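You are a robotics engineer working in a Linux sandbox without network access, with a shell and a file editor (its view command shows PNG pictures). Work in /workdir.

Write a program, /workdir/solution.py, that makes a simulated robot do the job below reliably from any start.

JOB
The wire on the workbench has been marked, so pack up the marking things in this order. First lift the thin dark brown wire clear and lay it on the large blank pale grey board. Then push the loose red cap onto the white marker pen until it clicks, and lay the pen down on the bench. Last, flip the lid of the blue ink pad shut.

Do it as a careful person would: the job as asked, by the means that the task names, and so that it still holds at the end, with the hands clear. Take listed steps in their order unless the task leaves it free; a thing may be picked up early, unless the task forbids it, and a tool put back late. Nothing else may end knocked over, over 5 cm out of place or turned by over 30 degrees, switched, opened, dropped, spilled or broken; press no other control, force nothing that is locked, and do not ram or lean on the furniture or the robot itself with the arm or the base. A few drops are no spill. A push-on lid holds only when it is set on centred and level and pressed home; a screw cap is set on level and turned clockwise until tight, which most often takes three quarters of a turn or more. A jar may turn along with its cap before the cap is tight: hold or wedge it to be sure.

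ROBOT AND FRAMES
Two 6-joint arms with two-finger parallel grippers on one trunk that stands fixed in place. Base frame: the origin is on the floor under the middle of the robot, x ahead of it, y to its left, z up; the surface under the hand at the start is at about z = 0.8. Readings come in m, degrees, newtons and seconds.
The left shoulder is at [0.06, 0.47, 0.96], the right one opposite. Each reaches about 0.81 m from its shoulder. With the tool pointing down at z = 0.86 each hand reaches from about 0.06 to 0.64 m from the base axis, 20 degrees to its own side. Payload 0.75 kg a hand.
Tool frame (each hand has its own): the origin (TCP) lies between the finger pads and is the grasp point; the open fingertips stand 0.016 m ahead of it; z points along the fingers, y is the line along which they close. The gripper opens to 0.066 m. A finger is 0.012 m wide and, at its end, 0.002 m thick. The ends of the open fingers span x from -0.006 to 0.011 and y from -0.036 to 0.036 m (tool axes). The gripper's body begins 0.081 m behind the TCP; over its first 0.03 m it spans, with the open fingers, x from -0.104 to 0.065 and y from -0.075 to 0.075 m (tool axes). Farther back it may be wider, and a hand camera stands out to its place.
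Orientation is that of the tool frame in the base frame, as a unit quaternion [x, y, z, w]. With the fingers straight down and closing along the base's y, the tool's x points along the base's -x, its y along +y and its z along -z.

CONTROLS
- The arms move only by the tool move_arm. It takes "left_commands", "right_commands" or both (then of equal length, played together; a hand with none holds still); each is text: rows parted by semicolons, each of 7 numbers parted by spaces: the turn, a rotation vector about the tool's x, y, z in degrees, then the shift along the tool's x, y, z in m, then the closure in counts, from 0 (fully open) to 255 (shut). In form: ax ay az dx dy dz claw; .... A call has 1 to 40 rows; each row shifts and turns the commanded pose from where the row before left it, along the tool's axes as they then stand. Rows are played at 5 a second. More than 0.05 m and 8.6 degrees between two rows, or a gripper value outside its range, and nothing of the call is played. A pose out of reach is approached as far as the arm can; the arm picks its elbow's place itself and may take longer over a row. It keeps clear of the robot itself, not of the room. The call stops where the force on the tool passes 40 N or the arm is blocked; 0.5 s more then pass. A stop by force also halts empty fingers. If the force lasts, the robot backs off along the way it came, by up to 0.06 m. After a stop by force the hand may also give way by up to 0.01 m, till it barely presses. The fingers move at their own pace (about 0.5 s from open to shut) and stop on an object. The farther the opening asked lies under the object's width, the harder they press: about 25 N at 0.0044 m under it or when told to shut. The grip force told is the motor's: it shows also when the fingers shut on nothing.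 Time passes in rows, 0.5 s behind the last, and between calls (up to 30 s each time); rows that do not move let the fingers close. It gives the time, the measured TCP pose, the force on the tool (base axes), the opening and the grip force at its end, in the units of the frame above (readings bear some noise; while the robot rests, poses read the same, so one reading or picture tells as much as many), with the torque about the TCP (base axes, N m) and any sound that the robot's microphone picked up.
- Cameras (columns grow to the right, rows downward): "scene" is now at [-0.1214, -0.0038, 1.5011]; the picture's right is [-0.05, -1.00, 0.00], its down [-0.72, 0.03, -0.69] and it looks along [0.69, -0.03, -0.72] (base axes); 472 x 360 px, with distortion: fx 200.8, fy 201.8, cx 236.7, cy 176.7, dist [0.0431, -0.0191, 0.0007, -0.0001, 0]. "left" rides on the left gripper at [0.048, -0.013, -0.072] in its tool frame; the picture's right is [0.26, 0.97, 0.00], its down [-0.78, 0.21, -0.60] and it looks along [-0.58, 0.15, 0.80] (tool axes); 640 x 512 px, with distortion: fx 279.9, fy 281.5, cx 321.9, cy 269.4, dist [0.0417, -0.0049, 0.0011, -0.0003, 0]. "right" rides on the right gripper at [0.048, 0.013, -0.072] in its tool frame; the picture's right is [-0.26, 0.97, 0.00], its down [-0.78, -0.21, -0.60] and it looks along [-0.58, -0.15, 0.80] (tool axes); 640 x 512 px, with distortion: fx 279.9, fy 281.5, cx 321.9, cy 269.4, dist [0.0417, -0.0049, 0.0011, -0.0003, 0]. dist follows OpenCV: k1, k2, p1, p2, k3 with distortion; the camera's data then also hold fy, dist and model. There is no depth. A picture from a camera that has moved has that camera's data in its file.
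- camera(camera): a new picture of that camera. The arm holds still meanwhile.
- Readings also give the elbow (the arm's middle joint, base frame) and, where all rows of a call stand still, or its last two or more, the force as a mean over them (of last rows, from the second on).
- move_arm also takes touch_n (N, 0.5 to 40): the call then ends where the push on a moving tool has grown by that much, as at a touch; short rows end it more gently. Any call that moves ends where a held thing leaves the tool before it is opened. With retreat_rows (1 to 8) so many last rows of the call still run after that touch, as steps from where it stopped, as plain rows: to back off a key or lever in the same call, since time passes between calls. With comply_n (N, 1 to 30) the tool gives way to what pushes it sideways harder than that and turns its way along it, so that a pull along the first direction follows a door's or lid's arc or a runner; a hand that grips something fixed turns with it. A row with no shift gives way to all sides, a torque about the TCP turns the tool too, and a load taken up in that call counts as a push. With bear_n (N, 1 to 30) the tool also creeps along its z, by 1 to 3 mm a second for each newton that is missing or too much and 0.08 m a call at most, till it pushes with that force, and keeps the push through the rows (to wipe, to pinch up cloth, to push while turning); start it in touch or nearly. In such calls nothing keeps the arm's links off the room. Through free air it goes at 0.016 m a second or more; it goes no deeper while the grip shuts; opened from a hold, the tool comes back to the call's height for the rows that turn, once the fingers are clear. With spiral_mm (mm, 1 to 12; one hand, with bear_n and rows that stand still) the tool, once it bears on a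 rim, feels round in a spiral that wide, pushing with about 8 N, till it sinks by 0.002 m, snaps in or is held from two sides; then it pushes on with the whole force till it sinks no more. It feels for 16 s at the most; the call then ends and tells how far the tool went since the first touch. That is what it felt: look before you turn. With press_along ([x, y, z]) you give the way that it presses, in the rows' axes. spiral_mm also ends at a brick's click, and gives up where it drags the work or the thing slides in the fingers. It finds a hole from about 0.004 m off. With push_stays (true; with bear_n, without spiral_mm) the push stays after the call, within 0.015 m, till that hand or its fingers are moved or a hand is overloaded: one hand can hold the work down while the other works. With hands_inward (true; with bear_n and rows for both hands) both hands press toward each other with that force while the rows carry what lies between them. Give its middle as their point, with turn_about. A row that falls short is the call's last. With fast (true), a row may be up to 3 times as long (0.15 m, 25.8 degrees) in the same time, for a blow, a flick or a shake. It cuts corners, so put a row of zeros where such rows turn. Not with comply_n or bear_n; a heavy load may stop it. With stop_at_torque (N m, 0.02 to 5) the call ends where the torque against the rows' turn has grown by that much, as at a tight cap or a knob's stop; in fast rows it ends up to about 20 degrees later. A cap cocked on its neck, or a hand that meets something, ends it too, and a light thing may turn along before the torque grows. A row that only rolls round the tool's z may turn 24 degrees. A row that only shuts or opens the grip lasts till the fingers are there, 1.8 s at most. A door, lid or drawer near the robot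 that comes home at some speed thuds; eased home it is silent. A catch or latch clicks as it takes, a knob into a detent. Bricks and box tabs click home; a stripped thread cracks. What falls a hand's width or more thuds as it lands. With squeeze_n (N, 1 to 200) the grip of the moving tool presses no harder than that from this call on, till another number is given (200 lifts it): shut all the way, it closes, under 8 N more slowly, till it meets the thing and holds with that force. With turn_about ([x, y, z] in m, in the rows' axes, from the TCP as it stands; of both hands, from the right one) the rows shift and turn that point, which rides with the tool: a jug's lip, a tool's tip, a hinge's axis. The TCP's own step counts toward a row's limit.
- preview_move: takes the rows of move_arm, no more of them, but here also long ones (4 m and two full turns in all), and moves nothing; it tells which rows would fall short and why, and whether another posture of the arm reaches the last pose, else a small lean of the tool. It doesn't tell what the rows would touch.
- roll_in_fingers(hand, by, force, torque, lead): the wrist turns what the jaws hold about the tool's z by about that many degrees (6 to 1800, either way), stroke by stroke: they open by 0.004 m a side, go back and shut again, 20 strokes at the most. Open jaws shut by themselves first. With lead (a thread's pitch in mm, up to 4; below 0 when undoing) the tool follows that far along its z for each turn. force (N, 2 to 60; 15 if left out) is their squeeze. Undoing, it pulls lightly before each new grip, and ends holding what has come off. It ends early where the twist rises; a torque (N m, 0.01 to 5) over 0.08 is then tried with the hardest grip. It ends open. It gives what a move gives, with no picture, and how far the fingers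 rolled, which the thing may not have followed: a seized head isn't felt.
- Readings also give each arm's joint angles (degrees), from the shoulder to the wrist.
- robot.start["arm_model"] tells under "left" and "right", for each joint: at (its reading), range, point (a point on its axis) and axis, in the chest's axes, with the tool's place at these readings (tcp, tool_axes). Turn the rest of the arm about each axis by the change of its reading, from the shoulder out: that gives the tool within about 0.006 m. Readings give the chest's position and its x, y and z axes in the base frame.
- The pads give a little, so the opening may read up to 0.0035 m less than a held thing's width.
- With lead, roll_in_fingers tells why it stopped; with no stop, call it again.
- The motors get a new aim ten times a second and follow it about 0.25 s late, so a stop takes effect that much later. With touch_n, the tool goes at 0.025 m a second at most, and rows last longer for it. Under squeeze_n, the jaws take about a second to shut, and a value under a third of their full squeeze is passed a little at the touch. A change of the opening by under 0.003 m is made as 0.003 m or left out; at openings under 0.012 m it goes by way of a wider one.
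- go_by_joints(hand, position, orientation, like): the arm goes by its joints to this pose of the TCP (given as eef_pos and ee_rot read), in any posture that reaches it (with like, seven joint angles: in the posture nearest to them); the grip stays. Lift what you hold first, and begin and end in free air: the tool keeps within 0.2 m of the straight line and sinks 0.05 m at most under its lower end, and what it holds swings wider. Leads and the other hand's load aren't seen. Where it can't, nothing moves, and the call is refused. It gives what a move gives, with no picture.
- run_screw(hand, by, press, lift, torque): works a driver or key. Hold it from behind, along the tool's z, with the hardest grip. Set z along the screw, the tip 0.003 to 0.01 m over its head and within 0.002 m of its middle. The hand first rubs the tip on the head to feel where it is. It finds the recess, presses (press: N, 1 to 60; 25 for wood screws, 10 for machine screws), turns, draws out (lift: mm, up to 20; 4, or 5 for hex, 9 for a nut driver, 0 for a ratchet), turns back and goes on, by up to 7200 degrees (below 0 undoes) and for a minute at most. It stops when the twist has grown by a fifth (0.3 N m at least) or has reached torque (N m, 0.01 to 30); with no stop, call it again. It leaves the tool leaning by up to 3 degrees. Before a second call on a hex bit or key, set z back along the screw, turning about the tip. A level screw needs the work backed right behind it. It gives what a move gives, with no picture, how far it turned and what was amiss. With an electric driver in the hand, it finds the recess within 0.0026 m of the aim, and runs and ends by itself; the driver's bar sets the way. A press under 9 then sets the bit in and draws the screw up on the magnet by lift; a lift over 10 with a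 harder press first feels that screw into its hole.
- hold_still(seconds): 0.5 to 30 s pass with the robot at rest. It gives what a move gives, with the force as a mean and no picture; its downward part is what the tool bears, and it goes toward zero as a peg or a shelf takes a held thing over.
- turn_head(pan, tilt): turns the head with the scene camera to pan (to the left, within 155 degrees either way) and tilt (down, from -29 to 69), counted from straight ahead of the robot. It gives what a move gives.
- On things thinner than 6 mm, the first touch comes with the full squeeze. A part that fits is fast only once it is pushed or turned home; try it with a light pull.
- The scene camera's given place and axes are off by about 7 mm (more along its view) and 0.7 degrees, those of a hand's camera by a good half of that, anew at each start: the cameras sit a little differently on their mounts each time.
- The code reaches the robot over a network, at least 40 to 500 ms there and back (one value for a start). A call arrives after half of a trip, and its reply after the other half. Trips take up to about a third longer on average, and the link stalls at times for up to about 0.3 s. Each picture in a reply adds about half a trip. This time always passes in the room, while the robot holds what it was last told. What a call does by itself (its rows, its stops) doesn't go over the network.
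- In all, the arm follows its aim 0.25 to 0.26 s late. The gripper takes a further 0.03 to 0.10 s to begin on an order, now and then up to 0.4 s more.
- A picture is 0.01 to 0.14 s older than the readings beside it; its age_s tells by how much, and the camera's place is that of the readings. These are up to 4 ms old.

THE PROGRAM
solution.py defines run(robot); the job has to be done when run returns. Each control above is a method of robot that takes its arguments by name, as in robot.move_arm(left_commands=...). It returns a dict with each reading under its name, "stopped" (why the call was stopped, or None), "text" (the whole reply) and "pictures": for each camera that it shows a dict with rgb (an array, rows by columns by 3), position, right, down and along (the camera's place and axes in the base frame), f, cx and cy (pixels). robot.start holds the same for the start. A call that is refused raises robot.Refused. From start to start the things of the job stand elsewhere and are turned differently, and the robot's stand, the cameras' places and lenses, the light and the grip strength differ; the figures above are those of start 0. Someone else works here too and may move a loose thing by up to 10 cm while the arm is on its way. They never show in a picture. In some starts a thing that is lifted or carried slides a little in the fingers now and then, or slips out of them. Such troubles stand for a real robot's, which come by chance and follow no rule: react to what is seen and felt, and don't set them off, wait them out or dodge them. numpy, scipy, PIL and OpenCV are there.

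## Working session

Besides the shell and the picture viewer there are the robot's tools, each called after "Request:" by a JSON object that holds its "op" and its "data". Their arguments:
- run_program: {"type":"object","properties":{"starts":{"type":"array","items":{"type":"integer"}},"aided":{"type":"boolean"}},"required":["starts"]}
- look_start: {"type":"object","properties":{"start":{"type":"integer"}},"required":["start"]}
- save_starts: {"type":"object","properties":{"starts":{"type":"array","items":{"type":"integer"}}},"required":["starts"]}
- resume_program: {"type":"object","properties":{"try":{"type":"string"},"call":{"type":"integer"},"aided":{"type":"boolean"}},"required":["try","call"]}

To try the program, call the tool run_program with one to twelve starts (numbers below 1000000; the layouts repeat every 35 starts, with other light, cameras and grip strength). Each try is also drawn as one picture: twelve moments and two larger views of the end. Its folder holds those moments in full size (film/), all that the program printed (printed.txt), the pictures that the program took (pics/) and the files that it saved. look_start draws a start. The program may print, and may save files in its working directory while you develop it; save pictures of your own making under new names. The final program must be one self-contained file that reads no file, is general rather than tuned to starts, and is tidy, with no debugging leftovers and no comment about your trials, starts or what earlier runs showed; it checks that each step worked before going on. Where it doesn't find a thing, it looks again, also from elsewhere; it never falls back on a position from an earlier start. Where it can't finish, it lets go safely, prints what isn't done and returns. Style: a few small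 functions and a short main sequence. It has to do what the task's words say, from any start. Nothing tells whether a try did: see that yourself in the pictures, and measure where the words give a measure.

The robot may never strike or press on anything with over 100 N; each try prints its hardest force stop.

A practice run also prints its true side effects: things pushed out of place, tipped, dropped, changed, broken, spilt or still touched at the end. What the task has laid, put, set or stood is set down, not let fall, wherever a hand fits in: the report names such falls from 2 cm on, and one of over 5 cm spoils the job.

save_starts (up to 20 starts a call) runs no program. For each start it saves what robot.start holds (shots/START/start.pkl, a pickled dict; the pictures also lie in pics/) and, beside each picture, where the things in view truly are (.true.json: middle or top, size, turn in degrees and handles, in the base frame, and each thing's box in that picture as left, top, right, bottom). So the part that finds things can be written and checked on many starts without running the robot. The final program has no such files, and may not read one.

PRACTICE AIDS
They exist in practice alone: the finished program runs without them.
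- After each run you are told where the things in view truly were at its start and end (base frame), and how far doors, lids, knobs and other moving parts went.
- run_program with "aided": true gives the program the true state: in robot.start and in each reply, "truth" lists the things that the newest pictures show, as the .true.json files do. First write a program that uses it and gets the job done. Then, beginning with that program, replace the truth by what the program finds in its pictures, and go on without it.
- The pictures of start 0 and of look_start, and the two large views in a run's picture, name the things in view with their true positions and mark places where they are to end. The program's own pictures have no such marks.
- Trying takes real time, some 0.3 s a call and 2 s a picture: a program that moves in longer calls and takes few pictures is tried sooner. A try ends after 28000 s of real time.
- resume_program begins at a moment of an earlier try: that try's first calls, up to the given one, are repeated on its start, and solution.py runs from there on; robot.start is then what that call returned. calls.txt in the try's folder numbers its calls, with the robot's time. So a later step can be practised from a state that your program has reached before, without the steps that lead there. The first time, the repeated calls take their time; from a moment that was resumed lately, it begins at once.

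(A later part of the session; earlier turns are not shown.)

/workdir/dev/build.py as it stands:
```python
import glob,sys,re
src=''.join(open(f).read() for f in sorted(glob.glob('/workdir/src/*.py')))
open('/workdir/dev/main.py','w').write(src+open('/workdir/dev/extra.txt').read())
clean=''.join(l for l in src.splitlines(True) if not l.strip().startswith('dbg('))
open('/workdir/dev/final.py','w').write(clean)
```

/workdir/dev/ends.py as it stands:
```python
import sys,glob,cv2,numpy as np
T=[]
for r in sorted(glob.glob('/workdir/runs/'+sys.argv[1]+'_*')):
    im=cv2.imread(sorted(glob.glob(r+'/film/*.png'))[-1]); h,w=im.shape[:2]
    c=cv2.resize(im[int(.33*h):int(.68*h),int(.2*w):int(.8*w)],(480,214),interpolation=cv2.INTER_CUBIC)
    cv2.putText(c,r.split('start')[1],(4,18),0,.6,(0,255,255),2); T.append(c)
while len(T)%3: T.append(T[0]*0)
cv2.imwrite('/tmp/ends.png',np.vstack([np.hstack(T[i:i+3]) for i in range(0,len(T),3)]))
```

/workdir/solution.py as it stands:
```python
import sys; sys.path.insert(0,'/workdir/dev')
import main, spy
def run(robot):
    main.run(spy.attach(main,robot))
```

Request:
{"op": "run_program", "data": {"starts": [1113,117,1133,1119,1085,1079,1094,1036,1065,1059], "aided": true}}

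```text
start 1113: the program ran to its end; ended at 274 s after 165 calls; force stops 0; side effects: none; picture: runs/043_start1113/film.png
truly, at the start (base frame, m): brown wire middle [0.524, -0.032, 0.803]; blank backing board middle [0.613, 0.284, 0.801], turned -117.0 degrees; marker pen middle [0.299, -0.18, 0.809], turned -90.0 degrees; ink pad lid middle [0.534, -0.268, 0.84], turned to 110.1 degrees (shut 0.0, open 179.0); marker cap middle [0.33, -0.05, 0.82], turned -90.0 degrees; ink pad middle [0.512, -0.218, 0.807], turned -157.0 degrees; staple gun middle [0.426, -0.466, 0.811], turned -73.0 degrees; staple gun lever middle [0.382, -0.468, 0.811], turned to -0.0 degrees (shut 0.0, open 26.0); staple magazine middle [0.462, -0.486, 0.811], slid to 0.0003 (shut 0.0, open 0.09); magazine catch middle [0.456, -0.529, 0.811], turned to -0.0 degrees (shut 0.0, open 28.0)
truly, at the end (base frame, m): brown wire middle [0.615, 0.324, 0.806]; blank backing board middle [0.615, 0.289, 0.801], turned -117.0 degrees; marker pen middle [0.324, -0.179, 0.809], turned -90.0 degrees; ink pad lid middle [0.511, -0.216, 0.814], turned to -0.0 degrees (shut 0.0, open 179.0); staple gun lever middle [0.382, -0.468, 0.811], turned to -0.0 degrees (shut 0.0, open 26.0); staple gun middle [0.426, -0.466, 0.811], turned -73.0 degrees; magazine catch middle [0.456, -0.529, 0.811], turned to -0.0 degrees (shut 0.0, open 28.0); staple magazine middle [0.462, -0.486, 0.811], slid to 0.0003 (shut 0.0, open 0.09); packing tape roll middle [0.411, -0.638, 0.799], turned -90.0 degrees; board offcut middle [0.419, -0.593, 0.776], turned -90.0 degrees; board offcut middle [0.493, -0.483, 0.801], turned -90.0 degrees; marker cap middle [0.27, -0.179, 0.809], turned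 90.0 degrees; staple box middle [0.563, -0.618, 0.789], turned 179.0 degrees; foam board strip middle [0.463, -0.773, 0.777], turned -37.0 degrees; foam board strip middle [0.457, -0.789, 0.782], turned -37.0 degrees; foam board strip middle [0.422, -0.81, 0.782], turned -37.0 degrees
truly, parts that move: ink pad lid turns from 0 (shut) to 179 (open) degrees: 110.1 at the start, -0 to 110.1 on the way, -0 at the end; staple gun lever turns from 0 (shut) to 26 (open) degrees: -0 at the start, -0 to -0 on the way, -0 at the end; staple magazine slides from 0 (shut) to 90 (open) mm: 0.3 at the start, 0.3 to 0.3 on the way, 0.3 at the end; magazine catch turns from 0 (shut) to 28 (open) degrees: -0 at the start, -0 to -0 on the way, -0 at the end

start 117: the program ran to its end; ended at 282 s after 173 calls; force stops 0; side effects: none; picture: runs/043_start117/film.png
truly, at the start (base frame, m): brown wire middle [0.524, -0.032, 0.803]; blank backing board middle [0.417, 0.272, 0.801], turned -114.0 degrees; marker pen middle [0.299, -0.18, 0.809], turned -90.0 degrees; ink pad lid middle [0.558, -0.182, 0.84], turned to 110.1 degrees (shut 0.0, open 179.0); marker cap middle [0.33, -0.05, 0.82], turned -90.0 degrees; ink pad middle [0.532, -0.23, 0.807], turned -28.0 degrees; staple gun middle [0.426, -0.466, 0.811], turned -73.0 degrees; staple gun lever middle [0.382, -0.468, 0.811], turned to -0.0 degrees (shut 0.0, open 26.0)
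truly, at the end (base frame, m): brown wire middle [0.42, 0.288, 0.806]; blank backing board middle [0.41, 0.275, 0.801], turned -114.0 degrees; marker pen middle [0.324, -0.179, 0.809], turned -90.0 degrees; ink pad lid middle [0.526, -0.235, 0.814], turned to -0.0 degrees (shut 0.0, open 179.0); staple gun lever middle [0.382, -0.468, 0.811], turned to -0.0 degrees (shut 0.0, open 26.0); staple gun middle [0.426, -0.466, 0.811], turned -73.0 degrees; magazine catch middle [0.456, -0.529, 0.811], turned to -0.0 degrees (shut 0.0, open 28.0); staple magazine middle [0.462, -0.486, 0.811], slid to 0.0003 (shut 0.0, open 0.09); packing tape roll middle [0.411, -0.638, 0.799], turned -90.0 degrees; board offcut middle [0.419, -0.593, 0.776], turned -90.0 degrees; board offcut middle [0.493, -0.483, 0.801], turned -90.0 degrees; staple box middle [0.563, -0.618, 0.789], turned 179.0 degrees; marker cap middle [0.27, -0.179, 0.809], turned 90.0 degrees; foam board strip middle [0.463, -0.773, 0.777], turned -37.0 degrees; foam board strip middle [0.457, -0.789, 0.782], turned -37.0 degrees; foam board strip middle [0.422, -0.81, 0.782], turned -37.0 degrees
truly, parts that move: ink pad lid turns from 0 (shut) to 179 (open) degrees: 110.1 at the start, -0 to 110.1 on the way, -0 at the end; staple gun lever turns from 0 (shut) to 26 (open) degrees: -0 at the start, -0 to -0 on the way, -0 at the end; staple magazine slides from 0 (shut) to 90 (open) mm: 0.3 at the start, 0.3 to 0.3 on the way, 0.3 at the end; magazine catch turns from 0 (shut) to 28 (open) degrees: -0 at the start, -0 to -0 on the way, -0 at the end

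start 1133: the program ran to its end; ended at 329 s after 177 calls; force stops 0; side effects: none; picture: runs/043_start1133/film.png
truly, at the start (base frame, m): brown wire middle [0.524, -0.032, 0.803]; blank backing board middle [0.415, 0.315, 0.801], turned 115.0 degrees; marker pen middle [0.299, -0.18, 0.809], turned -90.0 degrees; ink pad lid middle [0.631, -0.331, 0.84], turned to 110.1 degrees (shut 0.0, open 179.0); marker cap middle [0.33, -0.05, 0.82], turned -90.0 degrees; staple gun lever middle [0.382, -0.468, 0.811], turned to -0.0 degrees (shut 0.0, open 26.0); staple gun middle [0.426, -0.466, 0.811], turned -73.0 degrees; board offcut middle [0.493, -0.483, 0.801], turned -90.0 degrees; ink pad middle [0.58, -0.312, 0.807], turned -110.0 degrees; board offcut middle [0.419, -0.593, 0.776], turned -90.0 degrees; packing tape roll middle [0.411, -0.638, 0.799], turned -90.0 degrees; moulding chip middle [0.458, -0.625, 0.777], turned -90.0 degrees
truly, at the end (base frame, m): brown wire middle [0.395, 0.303, 0.806]; blank backing board middle [0.412, 0.314, 0.801], turned 115.0 degrees; marker pen middle [0.329, -0.178, 0.809], turned -90.0 degrees; ink pad lid middle [0.57, -0.313, 0.814], turned to -0.0 degrees (shut 0.0, open 179.0); staple gun lever middle [0.382, -0.468, 0.811], turned to -0.0 degrees (shut 0.0, open 26.0); staple gun middle [0.426, -0.466, 0.811], turned -73.0 degrees; magazine catch middle [0.456, -0.529, 0.811], turned to -0.0 degrees (shut 0.0, open 28.0); staple magazine middle [0.462, -0.486, 0.811], slid to 0.0003 (shut 0.0, open 0.09); packing tape roll middle [0.411, -0.638, 0.799], turned -90.0 degrees; board offcut middle [0.419, -0.593, 0.776], turned -90.0 degrees; board offcut middle [0.493, -0.483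, 0.801], turned -90.0 degrees; marker cap middle [0.275, -0.178, 0.809], turned 90.0 degrees; staple box middle [0.563, -0.618, 0.789], turned 179.0 degrees; ink pad middle [0.57, -0.313, 0.807], turned -112.0 degrees; foam board strip middle [0.463, -0.773, 0.777], turned -37.0 degrees; foam board strip middle [0.457, -0.789, 0.782], turned -37.0 degrees
truly, parts that move: ink pad lid turns from 0 (shut) to 179 (open) degrees: 110.1 at the start, -0 to 110.1 on the way, -0 at the end; staple gun lever turns from 0 (shut) to 26 (open) degrees: -0 at the start, -0 to -0 on the way, -0 at the end; staple magazine slides from 0 (shut) to 90 (open) mm: 0.3 at the start, 0.3 to 0.3 on the way, 0.3 at the end; magazine catch turns from 0 (shut) to 28 (open) degrees: -0 at the start, -0 to -0 on the way, -0 at the end

start 1119: the program ran to its end; ended at 259 s after 171 calls; force stops 0; side effects: none; picture: runs/043_start1119/film.png
truly, at the start (base frame, m): brown wire middle [0.524, -0.032, 0.803]; blank backing board middle [0.42, 0.299, 0.801], turned 94.0 degrees; marker pen middle [0.299, -0.18, 0.809], turned -90.0 degrees; ink pad lid middle [0.454, -0.242, 0.84], turned to 110.1 degrees (shut 0.0, open 179.0); marker cap middle [0.33, -0.05, 0.82], turned -90.0 degrees; staple gun middle [0.426, -0.466, 0.811], turned -73.0 degrees; ink pad middle [0.454, -0.296, 0.807], turned 0.0 degrees; staple gun lever middle [0.382, -0.468, 0.811], turned to -0.0 degrees (shut 0.0, open 26.0); staple magazine middle [0.462, -0.486, 0.811], slid to 0.0003 (shut 0.0, open 0.09); board offcut middle [0.493, -0.483, 0.801], turned -90.0 degrees; magazine catch middle [0.456, -0.529, 0.811], turned to -0.0 degrees (shut 0.0, open 28.0); board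 offcut middle [0.419, -0.593, 0.776], turned -90.0 degrees; packing tape roll middle [0.411, -0.638, 0.799], turned -90.0 degrees; moulding chip middle [0.458, -0.625, 0.777], turned -90.0 degrees; staple box middle [0.563, -0.618, 0.789], turned 179.0 degrees; moulding length middle [0.665, -0.549, 0.782], turned -1.0 degrees
truly, at the end (base frame, m): brown wire middle [0.424, 0.32, 0.806]; blank backing board middle [0.419, 0.299, 0.801], turned 94.0 degrees; marker pen middle [0.322, -0.169, 0.809], turned -75.0 degrees; ink pad lid middle [0.453, -0.298, 0.814], turned to -0.0 degrees (shut 0.0, open 179.0); staple gun lever middle [0.382, -0.468, 0.811], turned to -0.0 degrees (shut 0.0, open 26.0); staple gun middle [0.426, -0.466, 0.811], turned -73.0 degrees; magazine catch middle [0.456, -0.529, 0.811], turned to -0.0 degrees (shut 0.0, open 28.0); staple magazine middle [0.462, -0.486, 0.811], slid to 0.0003 (shut 0.0, open 0.09); packing tape roll middle [0.411, -0.638, 0.799], turned -90.0 degrees; board offcut middle [0.419, -0.593, 0.776], turned -90.0 degrees; board offcut middle [0.493, -0.483, 0.801], turned -90.0 degrees; ink pad middle [0.453, -0.298, 0.807], turned 0.0 degrees; marker cap middle [0.27, -0.183, 0.809], turned 105.0 degrees; staple box middle [0.563, -0.618, 0.789], turned 179.0 degrees; foam board strip middle [0.463, -0.773, 0.777], turned -37.0 degrees; foam board strip middle [0.457, -0.789, 0.782], turned -37.0 degrees
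truly, parts that move: ink pad lid turns from 0 (shut) to 179 (open) degrees: 110.1 at the start, -0 to 110.1 on the way, -0 at the end; staple gun lever turns from 0 (shut) to 26 (open) degrees: -0 at the start, -0 to -0 on the way, -0 at the end; staple magazine slides from 0 (shut) to 90 (open) mm: 0.3 at the start, 0.3 to 0.3 on the way, 0.3 at the end; magazine catch turns from 0 (shut) to 28 (open) degrees: -0 at the start, -0 to -0 on the way, -0 at the end

start 1085: the program ran to its end; ended at 221 s after 163 calls; force stops 0; side effects: none; picture: runs/043_start1085/film.png
truly, at the start (base frame, m): brown wire middle [0.524, -0.032, 0.803]; blank backing board middle [0.574, 0.27, 0.801], turned 164.0 degrees; marker pen middle [0.299, -0.18, 0.809], turned -90.0 degrees; ink pad lid middle [0.427, -0.219, 0.84], turned to 110.1 degrees (shut 0.0, open 179.0); marker cap middle [0.33, -0.05, 0.82], turned -90.0 degrees; ink pad middle [0.426, -0.274, 0.807], turned -1.0 degrees; staple gun middle [0.426, -0.466, 0.811], turned -73.0 degrees; staple gun lever middle [0.382, -0.468, 0.811], turned to -0.0 degrees (shut 0.0, open 26.0); staple magazine middle [0.462, -0.486, 0.811], slid to 0.0003 (shut 0.0, open 0.09); magazine catch middle [0.456, -0.529, 0.811], turned to -0.0 degrees (shut 0.0, open 28.0)
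truly, at the end (base frame, m): brown wire middle [0.566, 0.306, 0.806]; blank backing board middle [0.573, 0.274, 0.801], turned 164.0 degrees; marker pen middle [0.326, -0.164, 0.809], turned -90.0 degrees; ink pad lid middle [0.425, -0.276, 0.814], turned to -0.0 degrees (shut 0.0, open 179.0); staple gun lever middle [0.382, -0.468, 0.811], turned to -0.0 degrees (shut 0.0, open 26.0); staple gun middle [0.426, -0.466, 0.811], turned -73.0 degrees; magazine catch middle [0.456, -0.529, 0.811], turned to -0.0 degrees (shut 0.0, open 28.0); staple magazine middle [0.462, -0.486, 0.811], slid to 0.0003 (shut 0.0, open 0.09); packing tape roll middle [0.411, -0.638, 0.799], turned -90.0 degrees; board offcut middle [0.419, -0.593, 0.776], turned -90.0 degrees; board offcut middle [0.493, -0.483, 0.801], turned -90.0 degrees; ink pad middle [0.425, -0.276, 0.807], turned -1.0 degrees; staple box middle [0.563, -0.618, 0.789], turned 179.0 degrees; marker cap middle [0.272, -0.163, 0.809], turned 90.0 degrees; foam board strip middle [0.463, -0.773, 0.777], turned -37.0 degrees; foam board strip middle [0.457, -0.789, 0.782], turned -37.0 degrees
truly, parts that move: ink pad lid turns from 0 (shut) to 179 (open) degrees: 110.1 at the start, -0 to 110.1 on the way, -0 at the end; staple gun lever turns from 0 (shut) to 26 (open) degrees: -0 at the start, -0 to -0 on the way, -0 at the end; staple magazine slides from 0 (shut) to 90 (open) mm: 0.3 at the start, 0.3 to 0.3 on the way, 0.3 at the end; magazine catch turns from 0 (shut) to 28 (open) degrees: -0 at the start, -0 to -0 on the way, -0 at the end

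start 1079: the program ran to its end; ended at 217 s after 158 calls; force stops 0; side effects: none; picture: runs/043_start1079/film.png
truly, at the start (base frame, m): brown wire middle [0.524, -0.032, 0.803]; blank backing board middle [0.557, 0.303, 0.801], turned -54.0 degrees; marker pen middle [0.299, -0.18, 0.809], turned -90.0 degrees; ink pad lid middle [0.491, -0.351, 0.84], turned to 110.1 degrees (shut 0.0, open 179.0); marker cap middle [0.33, -0.05, 0.82], turned -90.0 degrees; staple gun middle [0.426, -0.466, 0.811], turned -73.0 degrees; staple gun lever middle [0.382, -0.468, 0.811], turned to -0.0 degrees (shut 0.0, open 26.0); staple magazine middle [0.462, -0.486, 0.811], slid to 0.0003 (shut 0.0, open 0.09); magazine catch middle [0.456, -0.529, 0.811], turned to -0.0 degrees (shut 0.0, open 28.0); board offcut middle [0.493, -0.483, 0.801], turned -90.0 degrees; ink pad middle [0.545, -0.357, 0.807], turned 85.0 degrees; board offcut middle [0.419, -0.593, 0.776], turned -90.0 degrees; packing tape roll middle [0.411, -0.638, 0.799], turned -90.0 degrees; moulding chip middle [0.458, -0.625, 0.777], turned -90.0 degrees; staple box middle [0.563, -0.618, 0.789], turned 179.0 degrees; moulding length middle [0.665, -0.549, 0.782], turned -1.0 degrees
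truly, at the end (base frame, m): brown wire middle [0.554, 0.315, 0.806]; blank backing board middle [0.56, 0.307, 0.801], turned -54.0 degrees; marker pen middle [0.326, -0.18, 0.809], turned -90.0 degrees; ink pad lid middle [0.546, -0.357, 0.814], turned to -0.0 degrees (shut 0.0, open 179.0); staple gun lever middle [0.382, -0.468, 0.811], turned to -0.0 degrees (shut 0.0, open 26.0); staple gun middle [0.426, -0.466, 0.811], turned -73.0 degrees; magazine catch middle [0.456, -0.529, 0.811], turned to -0.0 degrees (shut 0.0, open 28.0); staple magazine middle [0.462, -0.486, 0.811], slid to 0.0003 (shut 0.0, open 0.09); packing tape roll middle [0.411, -0.638, 0.799], turned -90.0 degrees; board offcut middle [0.419, -0.593, 0.776], turned -90.0 degrees; board offcut middle [0.493, -0.483, 0.801], turned -90.0 degrees; ink pad middle [0.546, -0.357, 0.807], turned 85.0 degrees; staple box middle [0.563, -0.618, 0.789], turned 179.0 degrees; marker cap middle [0.272, -0.18, 0.809], turned 90.0 degrees; foam board strip middle [0.463, -0.773, 0.777], turned -37.0 degrees; foam board strip middle [0.457, -0.789, 0.782], turned -37.0 degrees
truly, parts that move: ink pad lid turns from 0 (shut) to 179 (open) degrees: 110.1 at the start, -0 to 110.1 on the way, -0 at the end; staple gun lever turns from 0 (shut) to 26 (open) degrees: -0 at the start, -0 to -0 on the way, -0 at the end; staple magazine slides from 0 (shut) to 90 (open) mm: 0.3 at the start, 0.3 to 0.3 on the way, 0.3 at the end; magazine catch turns from 0 (shut) to 28 (open) degrees: -0 at the start, -0 to -0 on the way, -0 at the end

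start 1094: the program ran to its end; ended at 265 s after 166 calls; force stops 0; side effects: none; picture: runs/043_start1094/film.png
truly, at the start (base frame, m): brown wire middle [0.524, -0.032, 0.803]; blank backing board middle [0.582, 0.289, 0.801], turned 67.0 degrees; marker pen middle [0.299, -0.18, 0.809], turned -90.0 degrees; ink pad lid middle [0.435, -0.253, 0.84], turned to 110.1 degrees (shut 0.0, open 179.0); marker cap middle [0.33, -0.05, 0.82], turned -90.0 degrees; ink pad middle [0.486, -0.234, 0.807], turned 110.0 degrees; staple gun middle [0.426, -0.466, 0.811], turned -73.0 degrees; staple gun lever middle [0.382, -0.468, 0.811], turned to -0.0 degrees (shut 0.0, open 26.0); staple magazine middle [0.462, -0.486, 0.811], slid to 0.0003 (shut 0.0, open 0.09); board offcut middle [0.493, -0.483, 0.801], turned -90.0 degrees; magazine catch middle [0.456, -0.529, 0.811], turned to -0.0 degrees (shut 0.0, open 28.0)
truly, at the end (base frame, m): brown wire middle [0.591, 0.3, 0.806]; blank backing board middle [0.591, 0.286, 0.801], turned 67.0 degrees; marker pen middle [0.323, -0.174, 0.809], turned -90.0 degrees; ink pad lid middle [0.487, -0.234, 0.814], turned to -0.0 degrees (shut 0.0, open 179.0); staple gun lever middle [0.382, -0.468, 0.811], turned to -0.0 degrees (shut 0.0, open 26.0); staple gun middle [0.426, -0.466, 0.811], turned -73.0 degrees; magazine catch middle [0.456, -0.529, 0.811], turned to -0.0 degrees (shut 0.0, open 28.0); staple magazine middle [0.462, -0.486, 0.811], slid to 0.0003 (shut 0.0, open 0.09); packing tape roll middle [0.411, -0.638, 0.799], turned -90.0 degrees; board offcut middle [0.419, -0.593, 0.776], turned -90.0 degrees; board offcut middle [0.493, -0.483, 0.801], turned -90.0 degrees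; staple box middle [0.563, -0.618, 0.789], turned 179.0 degrees; marker cap middle [0.269, -0.174, 0.809], turned 90.0 degrees; ink pad middle [0.487, -0.234, 0.807], turned 110.0 degrees; foam board strip middle [0.463, -0.773, 0.777], turned -37.0 degrees; foam board strip middle [0.457, -0.789, 0.782], turned -37.0 degrees
truly, parts that move: ink pad lid turns from 0 (shut) to 179 (open) degrees: 110.1 at the start, -0 to 110.1 on the way, -0 at the end; staple gun lever turns from 0 (shut) to 26 (open) degrees: -0 at the start, -0 to -0 on the way, -0 at the end; staple magazine slides from 0 (shut) to 90 (open) mm: 0.3 at the start, 0.3 to 0.3 on the way, 0.3 at the end; magazine catch turns from 0 (shut) to 28 (open) degrees: -0 at the start, -0 to -0 on the way, -0 at the end

start 1036: the program ran to its end; ended at 211 s after 166 calls; force stops 0; side effects: none; picture: runs/043_start1036/film.png
truly, at the start (base frame, m): brown wire middle [0.574, -0.032, 0.803]; blank backing board middle [0.647, 0.27, 0.801], turned 155.0 degrees; marker pen middle [0.349, -0.18, 0.809], turned -90.0 degrees; ink pad lid middle [0.471, -0.27, 0.84], turned to 110.1 degrees (shut 0.0, open 179.0); marker cap middle [0.38, -0.05, 0.82], turned -90.0 degrees; ink pad middle [0.525, -0.258, 0.807], turned 103.0 degrees; staple gun lever middle [0.432, -0.468, 0.811], turned to -0.0 degrees (shut 0.0, open 26.0); staple gun middle [0.476, -0.466, 0.811], turned -73.0 degrees; board offcut middle [0.469, -0.593, 0.776], turned -90.0 degrees
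truly, at the end (base frame, m): brown wire middle [0.651, 0.303, 0.806]; blank backing board middle [0.645, 0.27, 0.801], turned 155.0 degrees; marker pen middle [0.376, -0.177, 0.809], turned -90.0 degrees; ink pad lid middle [0.526, -0.258, 0.814], turned to -0.0 degrees (shut 0.0, open 179.0); staple gun lever middle [0.432, -0.468, 0.811], turned to -0.0 degrees (shut 0.0, open 26.0); staple gun middle [0.476, -0.466, 0.811], turned -73.0 degrees; magazine catch middle [0.506, -0.529, 0.811], turned to -0.0 degrees (shut 0.0, open 28.0); staple magazine middle [0.512, -0.486, 0.811], slid to 0.0003 (shut 0.0, open 0.09); packing tape roll middle [0.461, -0.638, 0.799], turned -90.0 degrees; board offcut middle [0.469, -0.593, 0.776], turned -90.0 degrees; board offcut middle [0.543, -0.483, 0.801], turned -90.0 degrees; marker cap middle [0.322, -0.177, 0.809], turned 90.0 degrees; board offcut middle [0.137, -0.695, 0.701], turned -90.0 degrees; ink pad middle [0.526, -0.258, 0.807], turned 102.0 degrees; staple box middle [0.613, -0.618, 0.789], turned 179.0 degrees; foam board strip middle [0.513, -0.773, 0.777], turned -37.0 degrees
truly, parts that move: ink pad lid turns from 0 (shut) to 179 (open) degrees: 110.1 at the start, -0 to 110.1 on the way, -0 at the end; staple gun lever turns from 0 (shut) to 26 (open) degrees: -0 at the start, -0 to -0 on the way, -0 at the end; staple magazine slides from 0 (shut) to 90 (open) mm: 0.3 at the start, 0.3 to 0.3 on the way, 0.3 at the end; magazine catch turns from 0 (shut) to 28 (open) degrees: -0 at the start, -0 to -0 on the way, -0 at the end

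start 1065: the program ran to its end; ended at 219 s after 172 calls; force stops 0; side effects: none; picture: runs/043_start1065/film.png
truly, at the start (base frame, m): brown wire middle [0.524, 0.018, 0.803]; blank backing board middle [0.444, 0.322, 0.801], turned -144.0 degrees; marker pen middle [0.299, -0.13, 0.809], turned -90.0 degrees; ink pad lid middle [0.39, -0.104, 0.84], turned to 110.1 degrees (shut 0.0, open 179.0); marker cap middle [0.33, 0.0, 0.82], turned -90.0 degrees; ink pad middle [0.444, -0.104, 0.807], turned 90.0 degrees; staple gun middle [0.426, -0.416, 0.811], turned -73.0 degrees; staple gun lever middle [0.382, -0.418, 0.811], turned to -0.0 degrees (shut 0.0, open 26.0); magazine catch middle [0.456, -0.479, 0.811], turned to -0.0 degrees (shut 0.0, open 28.0)
truly, at the end (base frame, m): brown wire middle [0.437, 0.322, 0.806]; blank backing board middle [0.437, 0.33, 0.801], turned -143.0 degrees; marker pen middle [0.301, -0.127, 0.809], turned -90.0 degrees; ink pad lid middle [0.444, -0.105, 0.814], turned to -0.0 degrees (shut 0.0, open 179.0); staple gun lever middle [0.382, -0.418, 0.811], turned to -0.0 degrees (shut 0.0, open 26.0); packing tape roll middle [0.411, -0.588, 0.799], turned -90.0 degrees; staple gun middle [0.426, -0.416, 0.811], turned -73.0 degrees; magazine catch middle [0.456, -0.479, 0.811], turned to -0.0 degrees (shut 0.0, open 28.0); board offcut middle [0.419, -0.543, 0.776], turned -90.0 degrees; staple magazine middle [0.462, -0.436, 0.811], slid to 0.0003 (shut 0.0, open 0.09); board offcut middle [0.493, -0.433, 0.801], turned -90.0 degrees; staple box middle [0.563, -0.568, 0.789], turned 179.0 degrees; foam board strip middle [0.463, -0.723, 0.777], turned -37.0 degrees; foam board strip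 middle [0.422, -0.76, 0.782], turned -37.0 degrees; foam board strip middle [0.457, -0.739, 0.782], turned -37.0 degrees; foam board strip middle [0.443, -0.758, 0.777], turned -37.0 degrees
truly, parts that move: ink pad lid turns from 0 (shut) to 179 (open) degrees: 110.1 at the start, -0 to 110.1 on the way, -0 at the end; staple gun lever turns from 0 (shut) to 26 (open) degrees: -0 at the start, -0 to -0 on the way, -0 at the end; magazine catch turns from 0 (shut) to 28 (open) degrees: -0 at the start, -0 to -0 on the way, -0 at the end; staple magazine slides from 0 (shut) to 90 (open) mm: 0.3 at the start, 0.3 to 0.3 on the way, 0.3 at the end

start 1059: the program ran to its end; ended at 226 s after 171 calls; force stops 0; side effects: none; picture: runs/043_start1059/film.png
truly, at the start (base frame, m): brown wire middle [0.524, -0.032, 0.803]; blank backing board middle [0.582, 0.289, 0.801], turned 67.0 degrees; marker pen middle [0.299, -0.18, 0.809], turned -90.0 degrees; ink pad lid middle [0.435, -0.253, 0.84], turned to 110.1 degrees (shut 0.0, open 179.0); marker cap middle [0.33, -0.05, 0.82], turned -90.0 degrees; ink pad middle [0.486, -0.234, 0.807], turned 110.0 degrees; staple gun middle [0.426, -0.466, 0.811], turned -73.0 degrees; staple gun lever middle [0.382, -0.468, 0.811], turned to -0.0 degrees (shut 0.0, open 26.0); magazine catch middle [0.456, -0.529, 0.811], turned to -0.0 degrees (shut 0.0, open 28.0); board offcut middle [0.419, -0.593, 0.776], turned -90.0 degrees; packing tape roll middle [0.411, -0.638, 0.799], turned -90.0 degrees; moulding chip middle [0.458, -0.625, 0.777], turned -90.0 degrees
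truly, at the end (base frame, m): brown wire middle [0.594, 0.321, 0.806]; blank backing board middle [0.591, 0.285, 0.801], turned 67.0 degrees; marker pen middle [0.326, -0.174, 0.809], turned -90.0 degrees; ink pad lid middle [0.487, -0.235, 0.814], turned to -0.0 degrees (shut 0.0, open 179.0); staple gun lever middle [0.382, -0.468, 0.811], turned to -0.0 degrees (shut 0.0, open 26.0); staple gun middle [0.426, -0.466, 0.811], turned -73.0 degrees; magazine catch middle [0.456, -0.529, 0.811], turned to -0.0 degrees (shut 0.0, open 28.0); staple magazine middle [0.462, -0.486, 0.811], slid to 0.0003 (shut 0.0, open 0.09); packing tape roll middle [0.411, -0.638, 0.799], turned -90.0 degrees; board offcut middle [0.419, -0.593, 0.776], turned -90.0 degrees; board offcut middle [0.493, -0.483, 0.801], turned -90.0 degrees; staple box middle [0.563, -0.618, 0.789], turned 179.0 degrees; marker cap middle [0.272, -0.173, 0.809], turned 90.0 degrees; ink pad middle [0.487, -0.235, 0.807], turned 110.0 degrees; foam board strip middle [0.463, -0.773, 0.777], turned -37.0 degrees; foam board strip middle [0.457, -0.789, 0.782], turned -37.0 degrees
truly, parts that move: ink pad lid turns from 0 (shut) to 179 (open) degrees: 110.1 at the start, -0 to 110.1 on the way, -0 at the end; staple gun lever turns from 0 (shut) to 26 (open) degrees: -0 at the start, -0 to -0 on the way, -0 at the end; magazine catch turns from 0 (shut) to 28 (open) degrees: -0 at the start, -0 to -0 on the way, -0 at the end; staple magazine slides from 0 (shut) to 90 (open) mm: 0.3 at the start, 0.3 to 0.3 on the way, 0.3 at the end
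```

```bash
cd /workdir && python3 dev/ends.py 043; for d in runs/043_*; do echo $d; cat $d/printed.txt | head -5; done; python3 dev/summ.py 043 | cut -c1-220 | head -60
```

```text
runs/043_start1036
runs/043_start1059
runs/043_start1065
runs/043_start1079
runs/043_start1085
runs/043_start1094
runs/043_start1113
runs/043_start1119
runs/043_start1133
runs/043_start117
043_start117 homes w2 c2 p2 l2 margin 0.0618 sights 6 slide 4 push 8/-25.3 layp 1 lid 0.0159
043_start1036 homes w2 c2 p2 l2 margin 0.0532 sights 4 slide 4 push 8/-26.1 layp 1 lid 0.0165
043_start1059 homes w2 c2 p2 l2 margin 0.0429 sights 4 slide 4 push 8/-26.5 layp 1 lid 0.0163
043_start1065 homes w2 c2 p2 l2 margin 0.0626 sights 5 slide 4 push 8/-26.3 layp 1 lid 0.0158
043_start1079 homes w2 c2 p2 l2 margin 0.0429 sights 4 slide 3 push 8/-25.2 12/-26.8 layp 1 lid 0.0160
043_start1085 homes w2 c2 p2 l2 margin 0.0606 sights 5 slide 4 push 8/-26.3 layp 1 lid 0.0161
043_start1094 homes w2 c2 p2 l2 margin 0.0427 sights 5 slide 3 push 8/-25.6 12/-26.9 layp 1 lid 0.0165
043_start1113 homes w2 c2 p2 l2 margin 0.0229 sights 4 slide 3 push 8/-25.0 12/-26.8 layp 1 lid 0.0155
043_start1119 homes w2 c2 p2 l2 margin 0.0586 sights 4 slide 3 push 8/-25.3 12/-26.4 layp 1 lid 0.0158
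043_start1133 homes w2 c2 p2 l2 margin 0.0484 sights 6 slide 3 push 8/-25.8 12/-26.5 layp 1 lid 0.0201
```

View /tmp/ends.png

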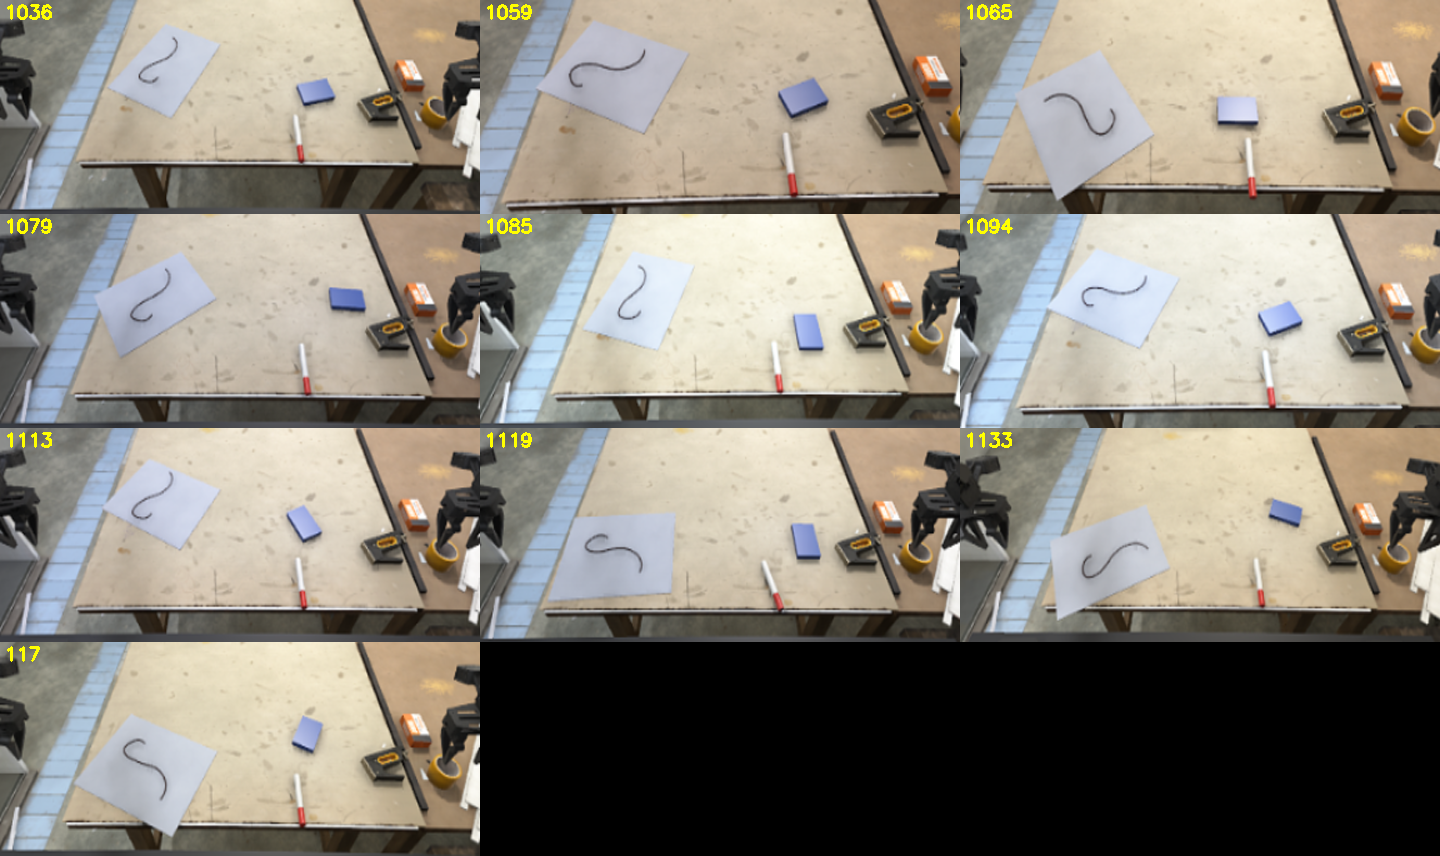

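```bash
cd /workdir && python3 dev/build.py && cp dev/final.py solution.py && wc -l solution.py && awk 'length>120{print FILENAME": "FNR}' solution.py; grep -n "dbg\|open(\|truth\|pickle\|print(" solution.py; python3 - <<'E'
import ast,re,collections
src=open('/workdir/solution.py').read()
t=ast.parse(src)
names=collections.Counter(re.findall(r'[A-Za-z_]\w*',src))
defs=[n.name for n in ast.walk(t) if isinstance(n,(ast.FunctionDef,ast.ClassDef))]
for n in t.body:
    if isinstance(n,ast.Assign):
        defs+=[x.id for tg in n.targets for x in ast.walk(tg) if isinstance(x,ast.Name)]
print('once:',[d for d in defs if names[d]<2])
for f in ast.walk(t):
    if isinstance(f,ast.FunctionDef):
        st={x.id for x in ast.walk(f) if isinstance(x,ast.Name) and isinstance(x.ctx,ast.Store)}|{a.arg for a in f.args.args}
        ld={x.id for x in ast.walk(f) if isinstance(x,ast.Name) and isinstance(x.ctx,ast.Load)}
        u=st-ld-{'_','self'}
        if u: print(f.name,u)
E
python3 -m pyflakes solution.py 2>&1 | head; grep -n "#" solution.py; md5sum solution.py
```

```text
1397 solution.py
1370:            print(f"Trying again: {trouble}.")
1394:        print(f"Stopped: {reason}. Not done: " + "; ".join(text for _, text in todo) + ".")
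once: ['__call__', '__mul__']
spot {'from_afar'}
python3.13: No module named pyflakes
33:# ---------------------------------------------------------------- geometry
112:# ---------------------------------------------------------------- pictures
159:# A thing is a list of convex parts, each with a test of its colour.
354:# ---------------------------------------------------------------- finding the things
607:# ---------------------------------------------------------------- the arms
779:# ---------------------------------------------------------------- looking for things and taking them
923:# ---------------------------------------------------------------- the wire
1014:# ---------------------------------------------------------------- the cap and the pen
1304:# ---------------------------------------------------------------- the ink pad
1307:# The stroke, as the place of the fingers' flank behind the hinge and the height of their tips above it.
1308:# It climbs till the lid is past upright, since the lid's edge clings to the fingers and must rise.
1357:# ---------------------------------------------------------------- the job
2209b240e92c2353d0f0dfcdde629dc6  solution.py
```

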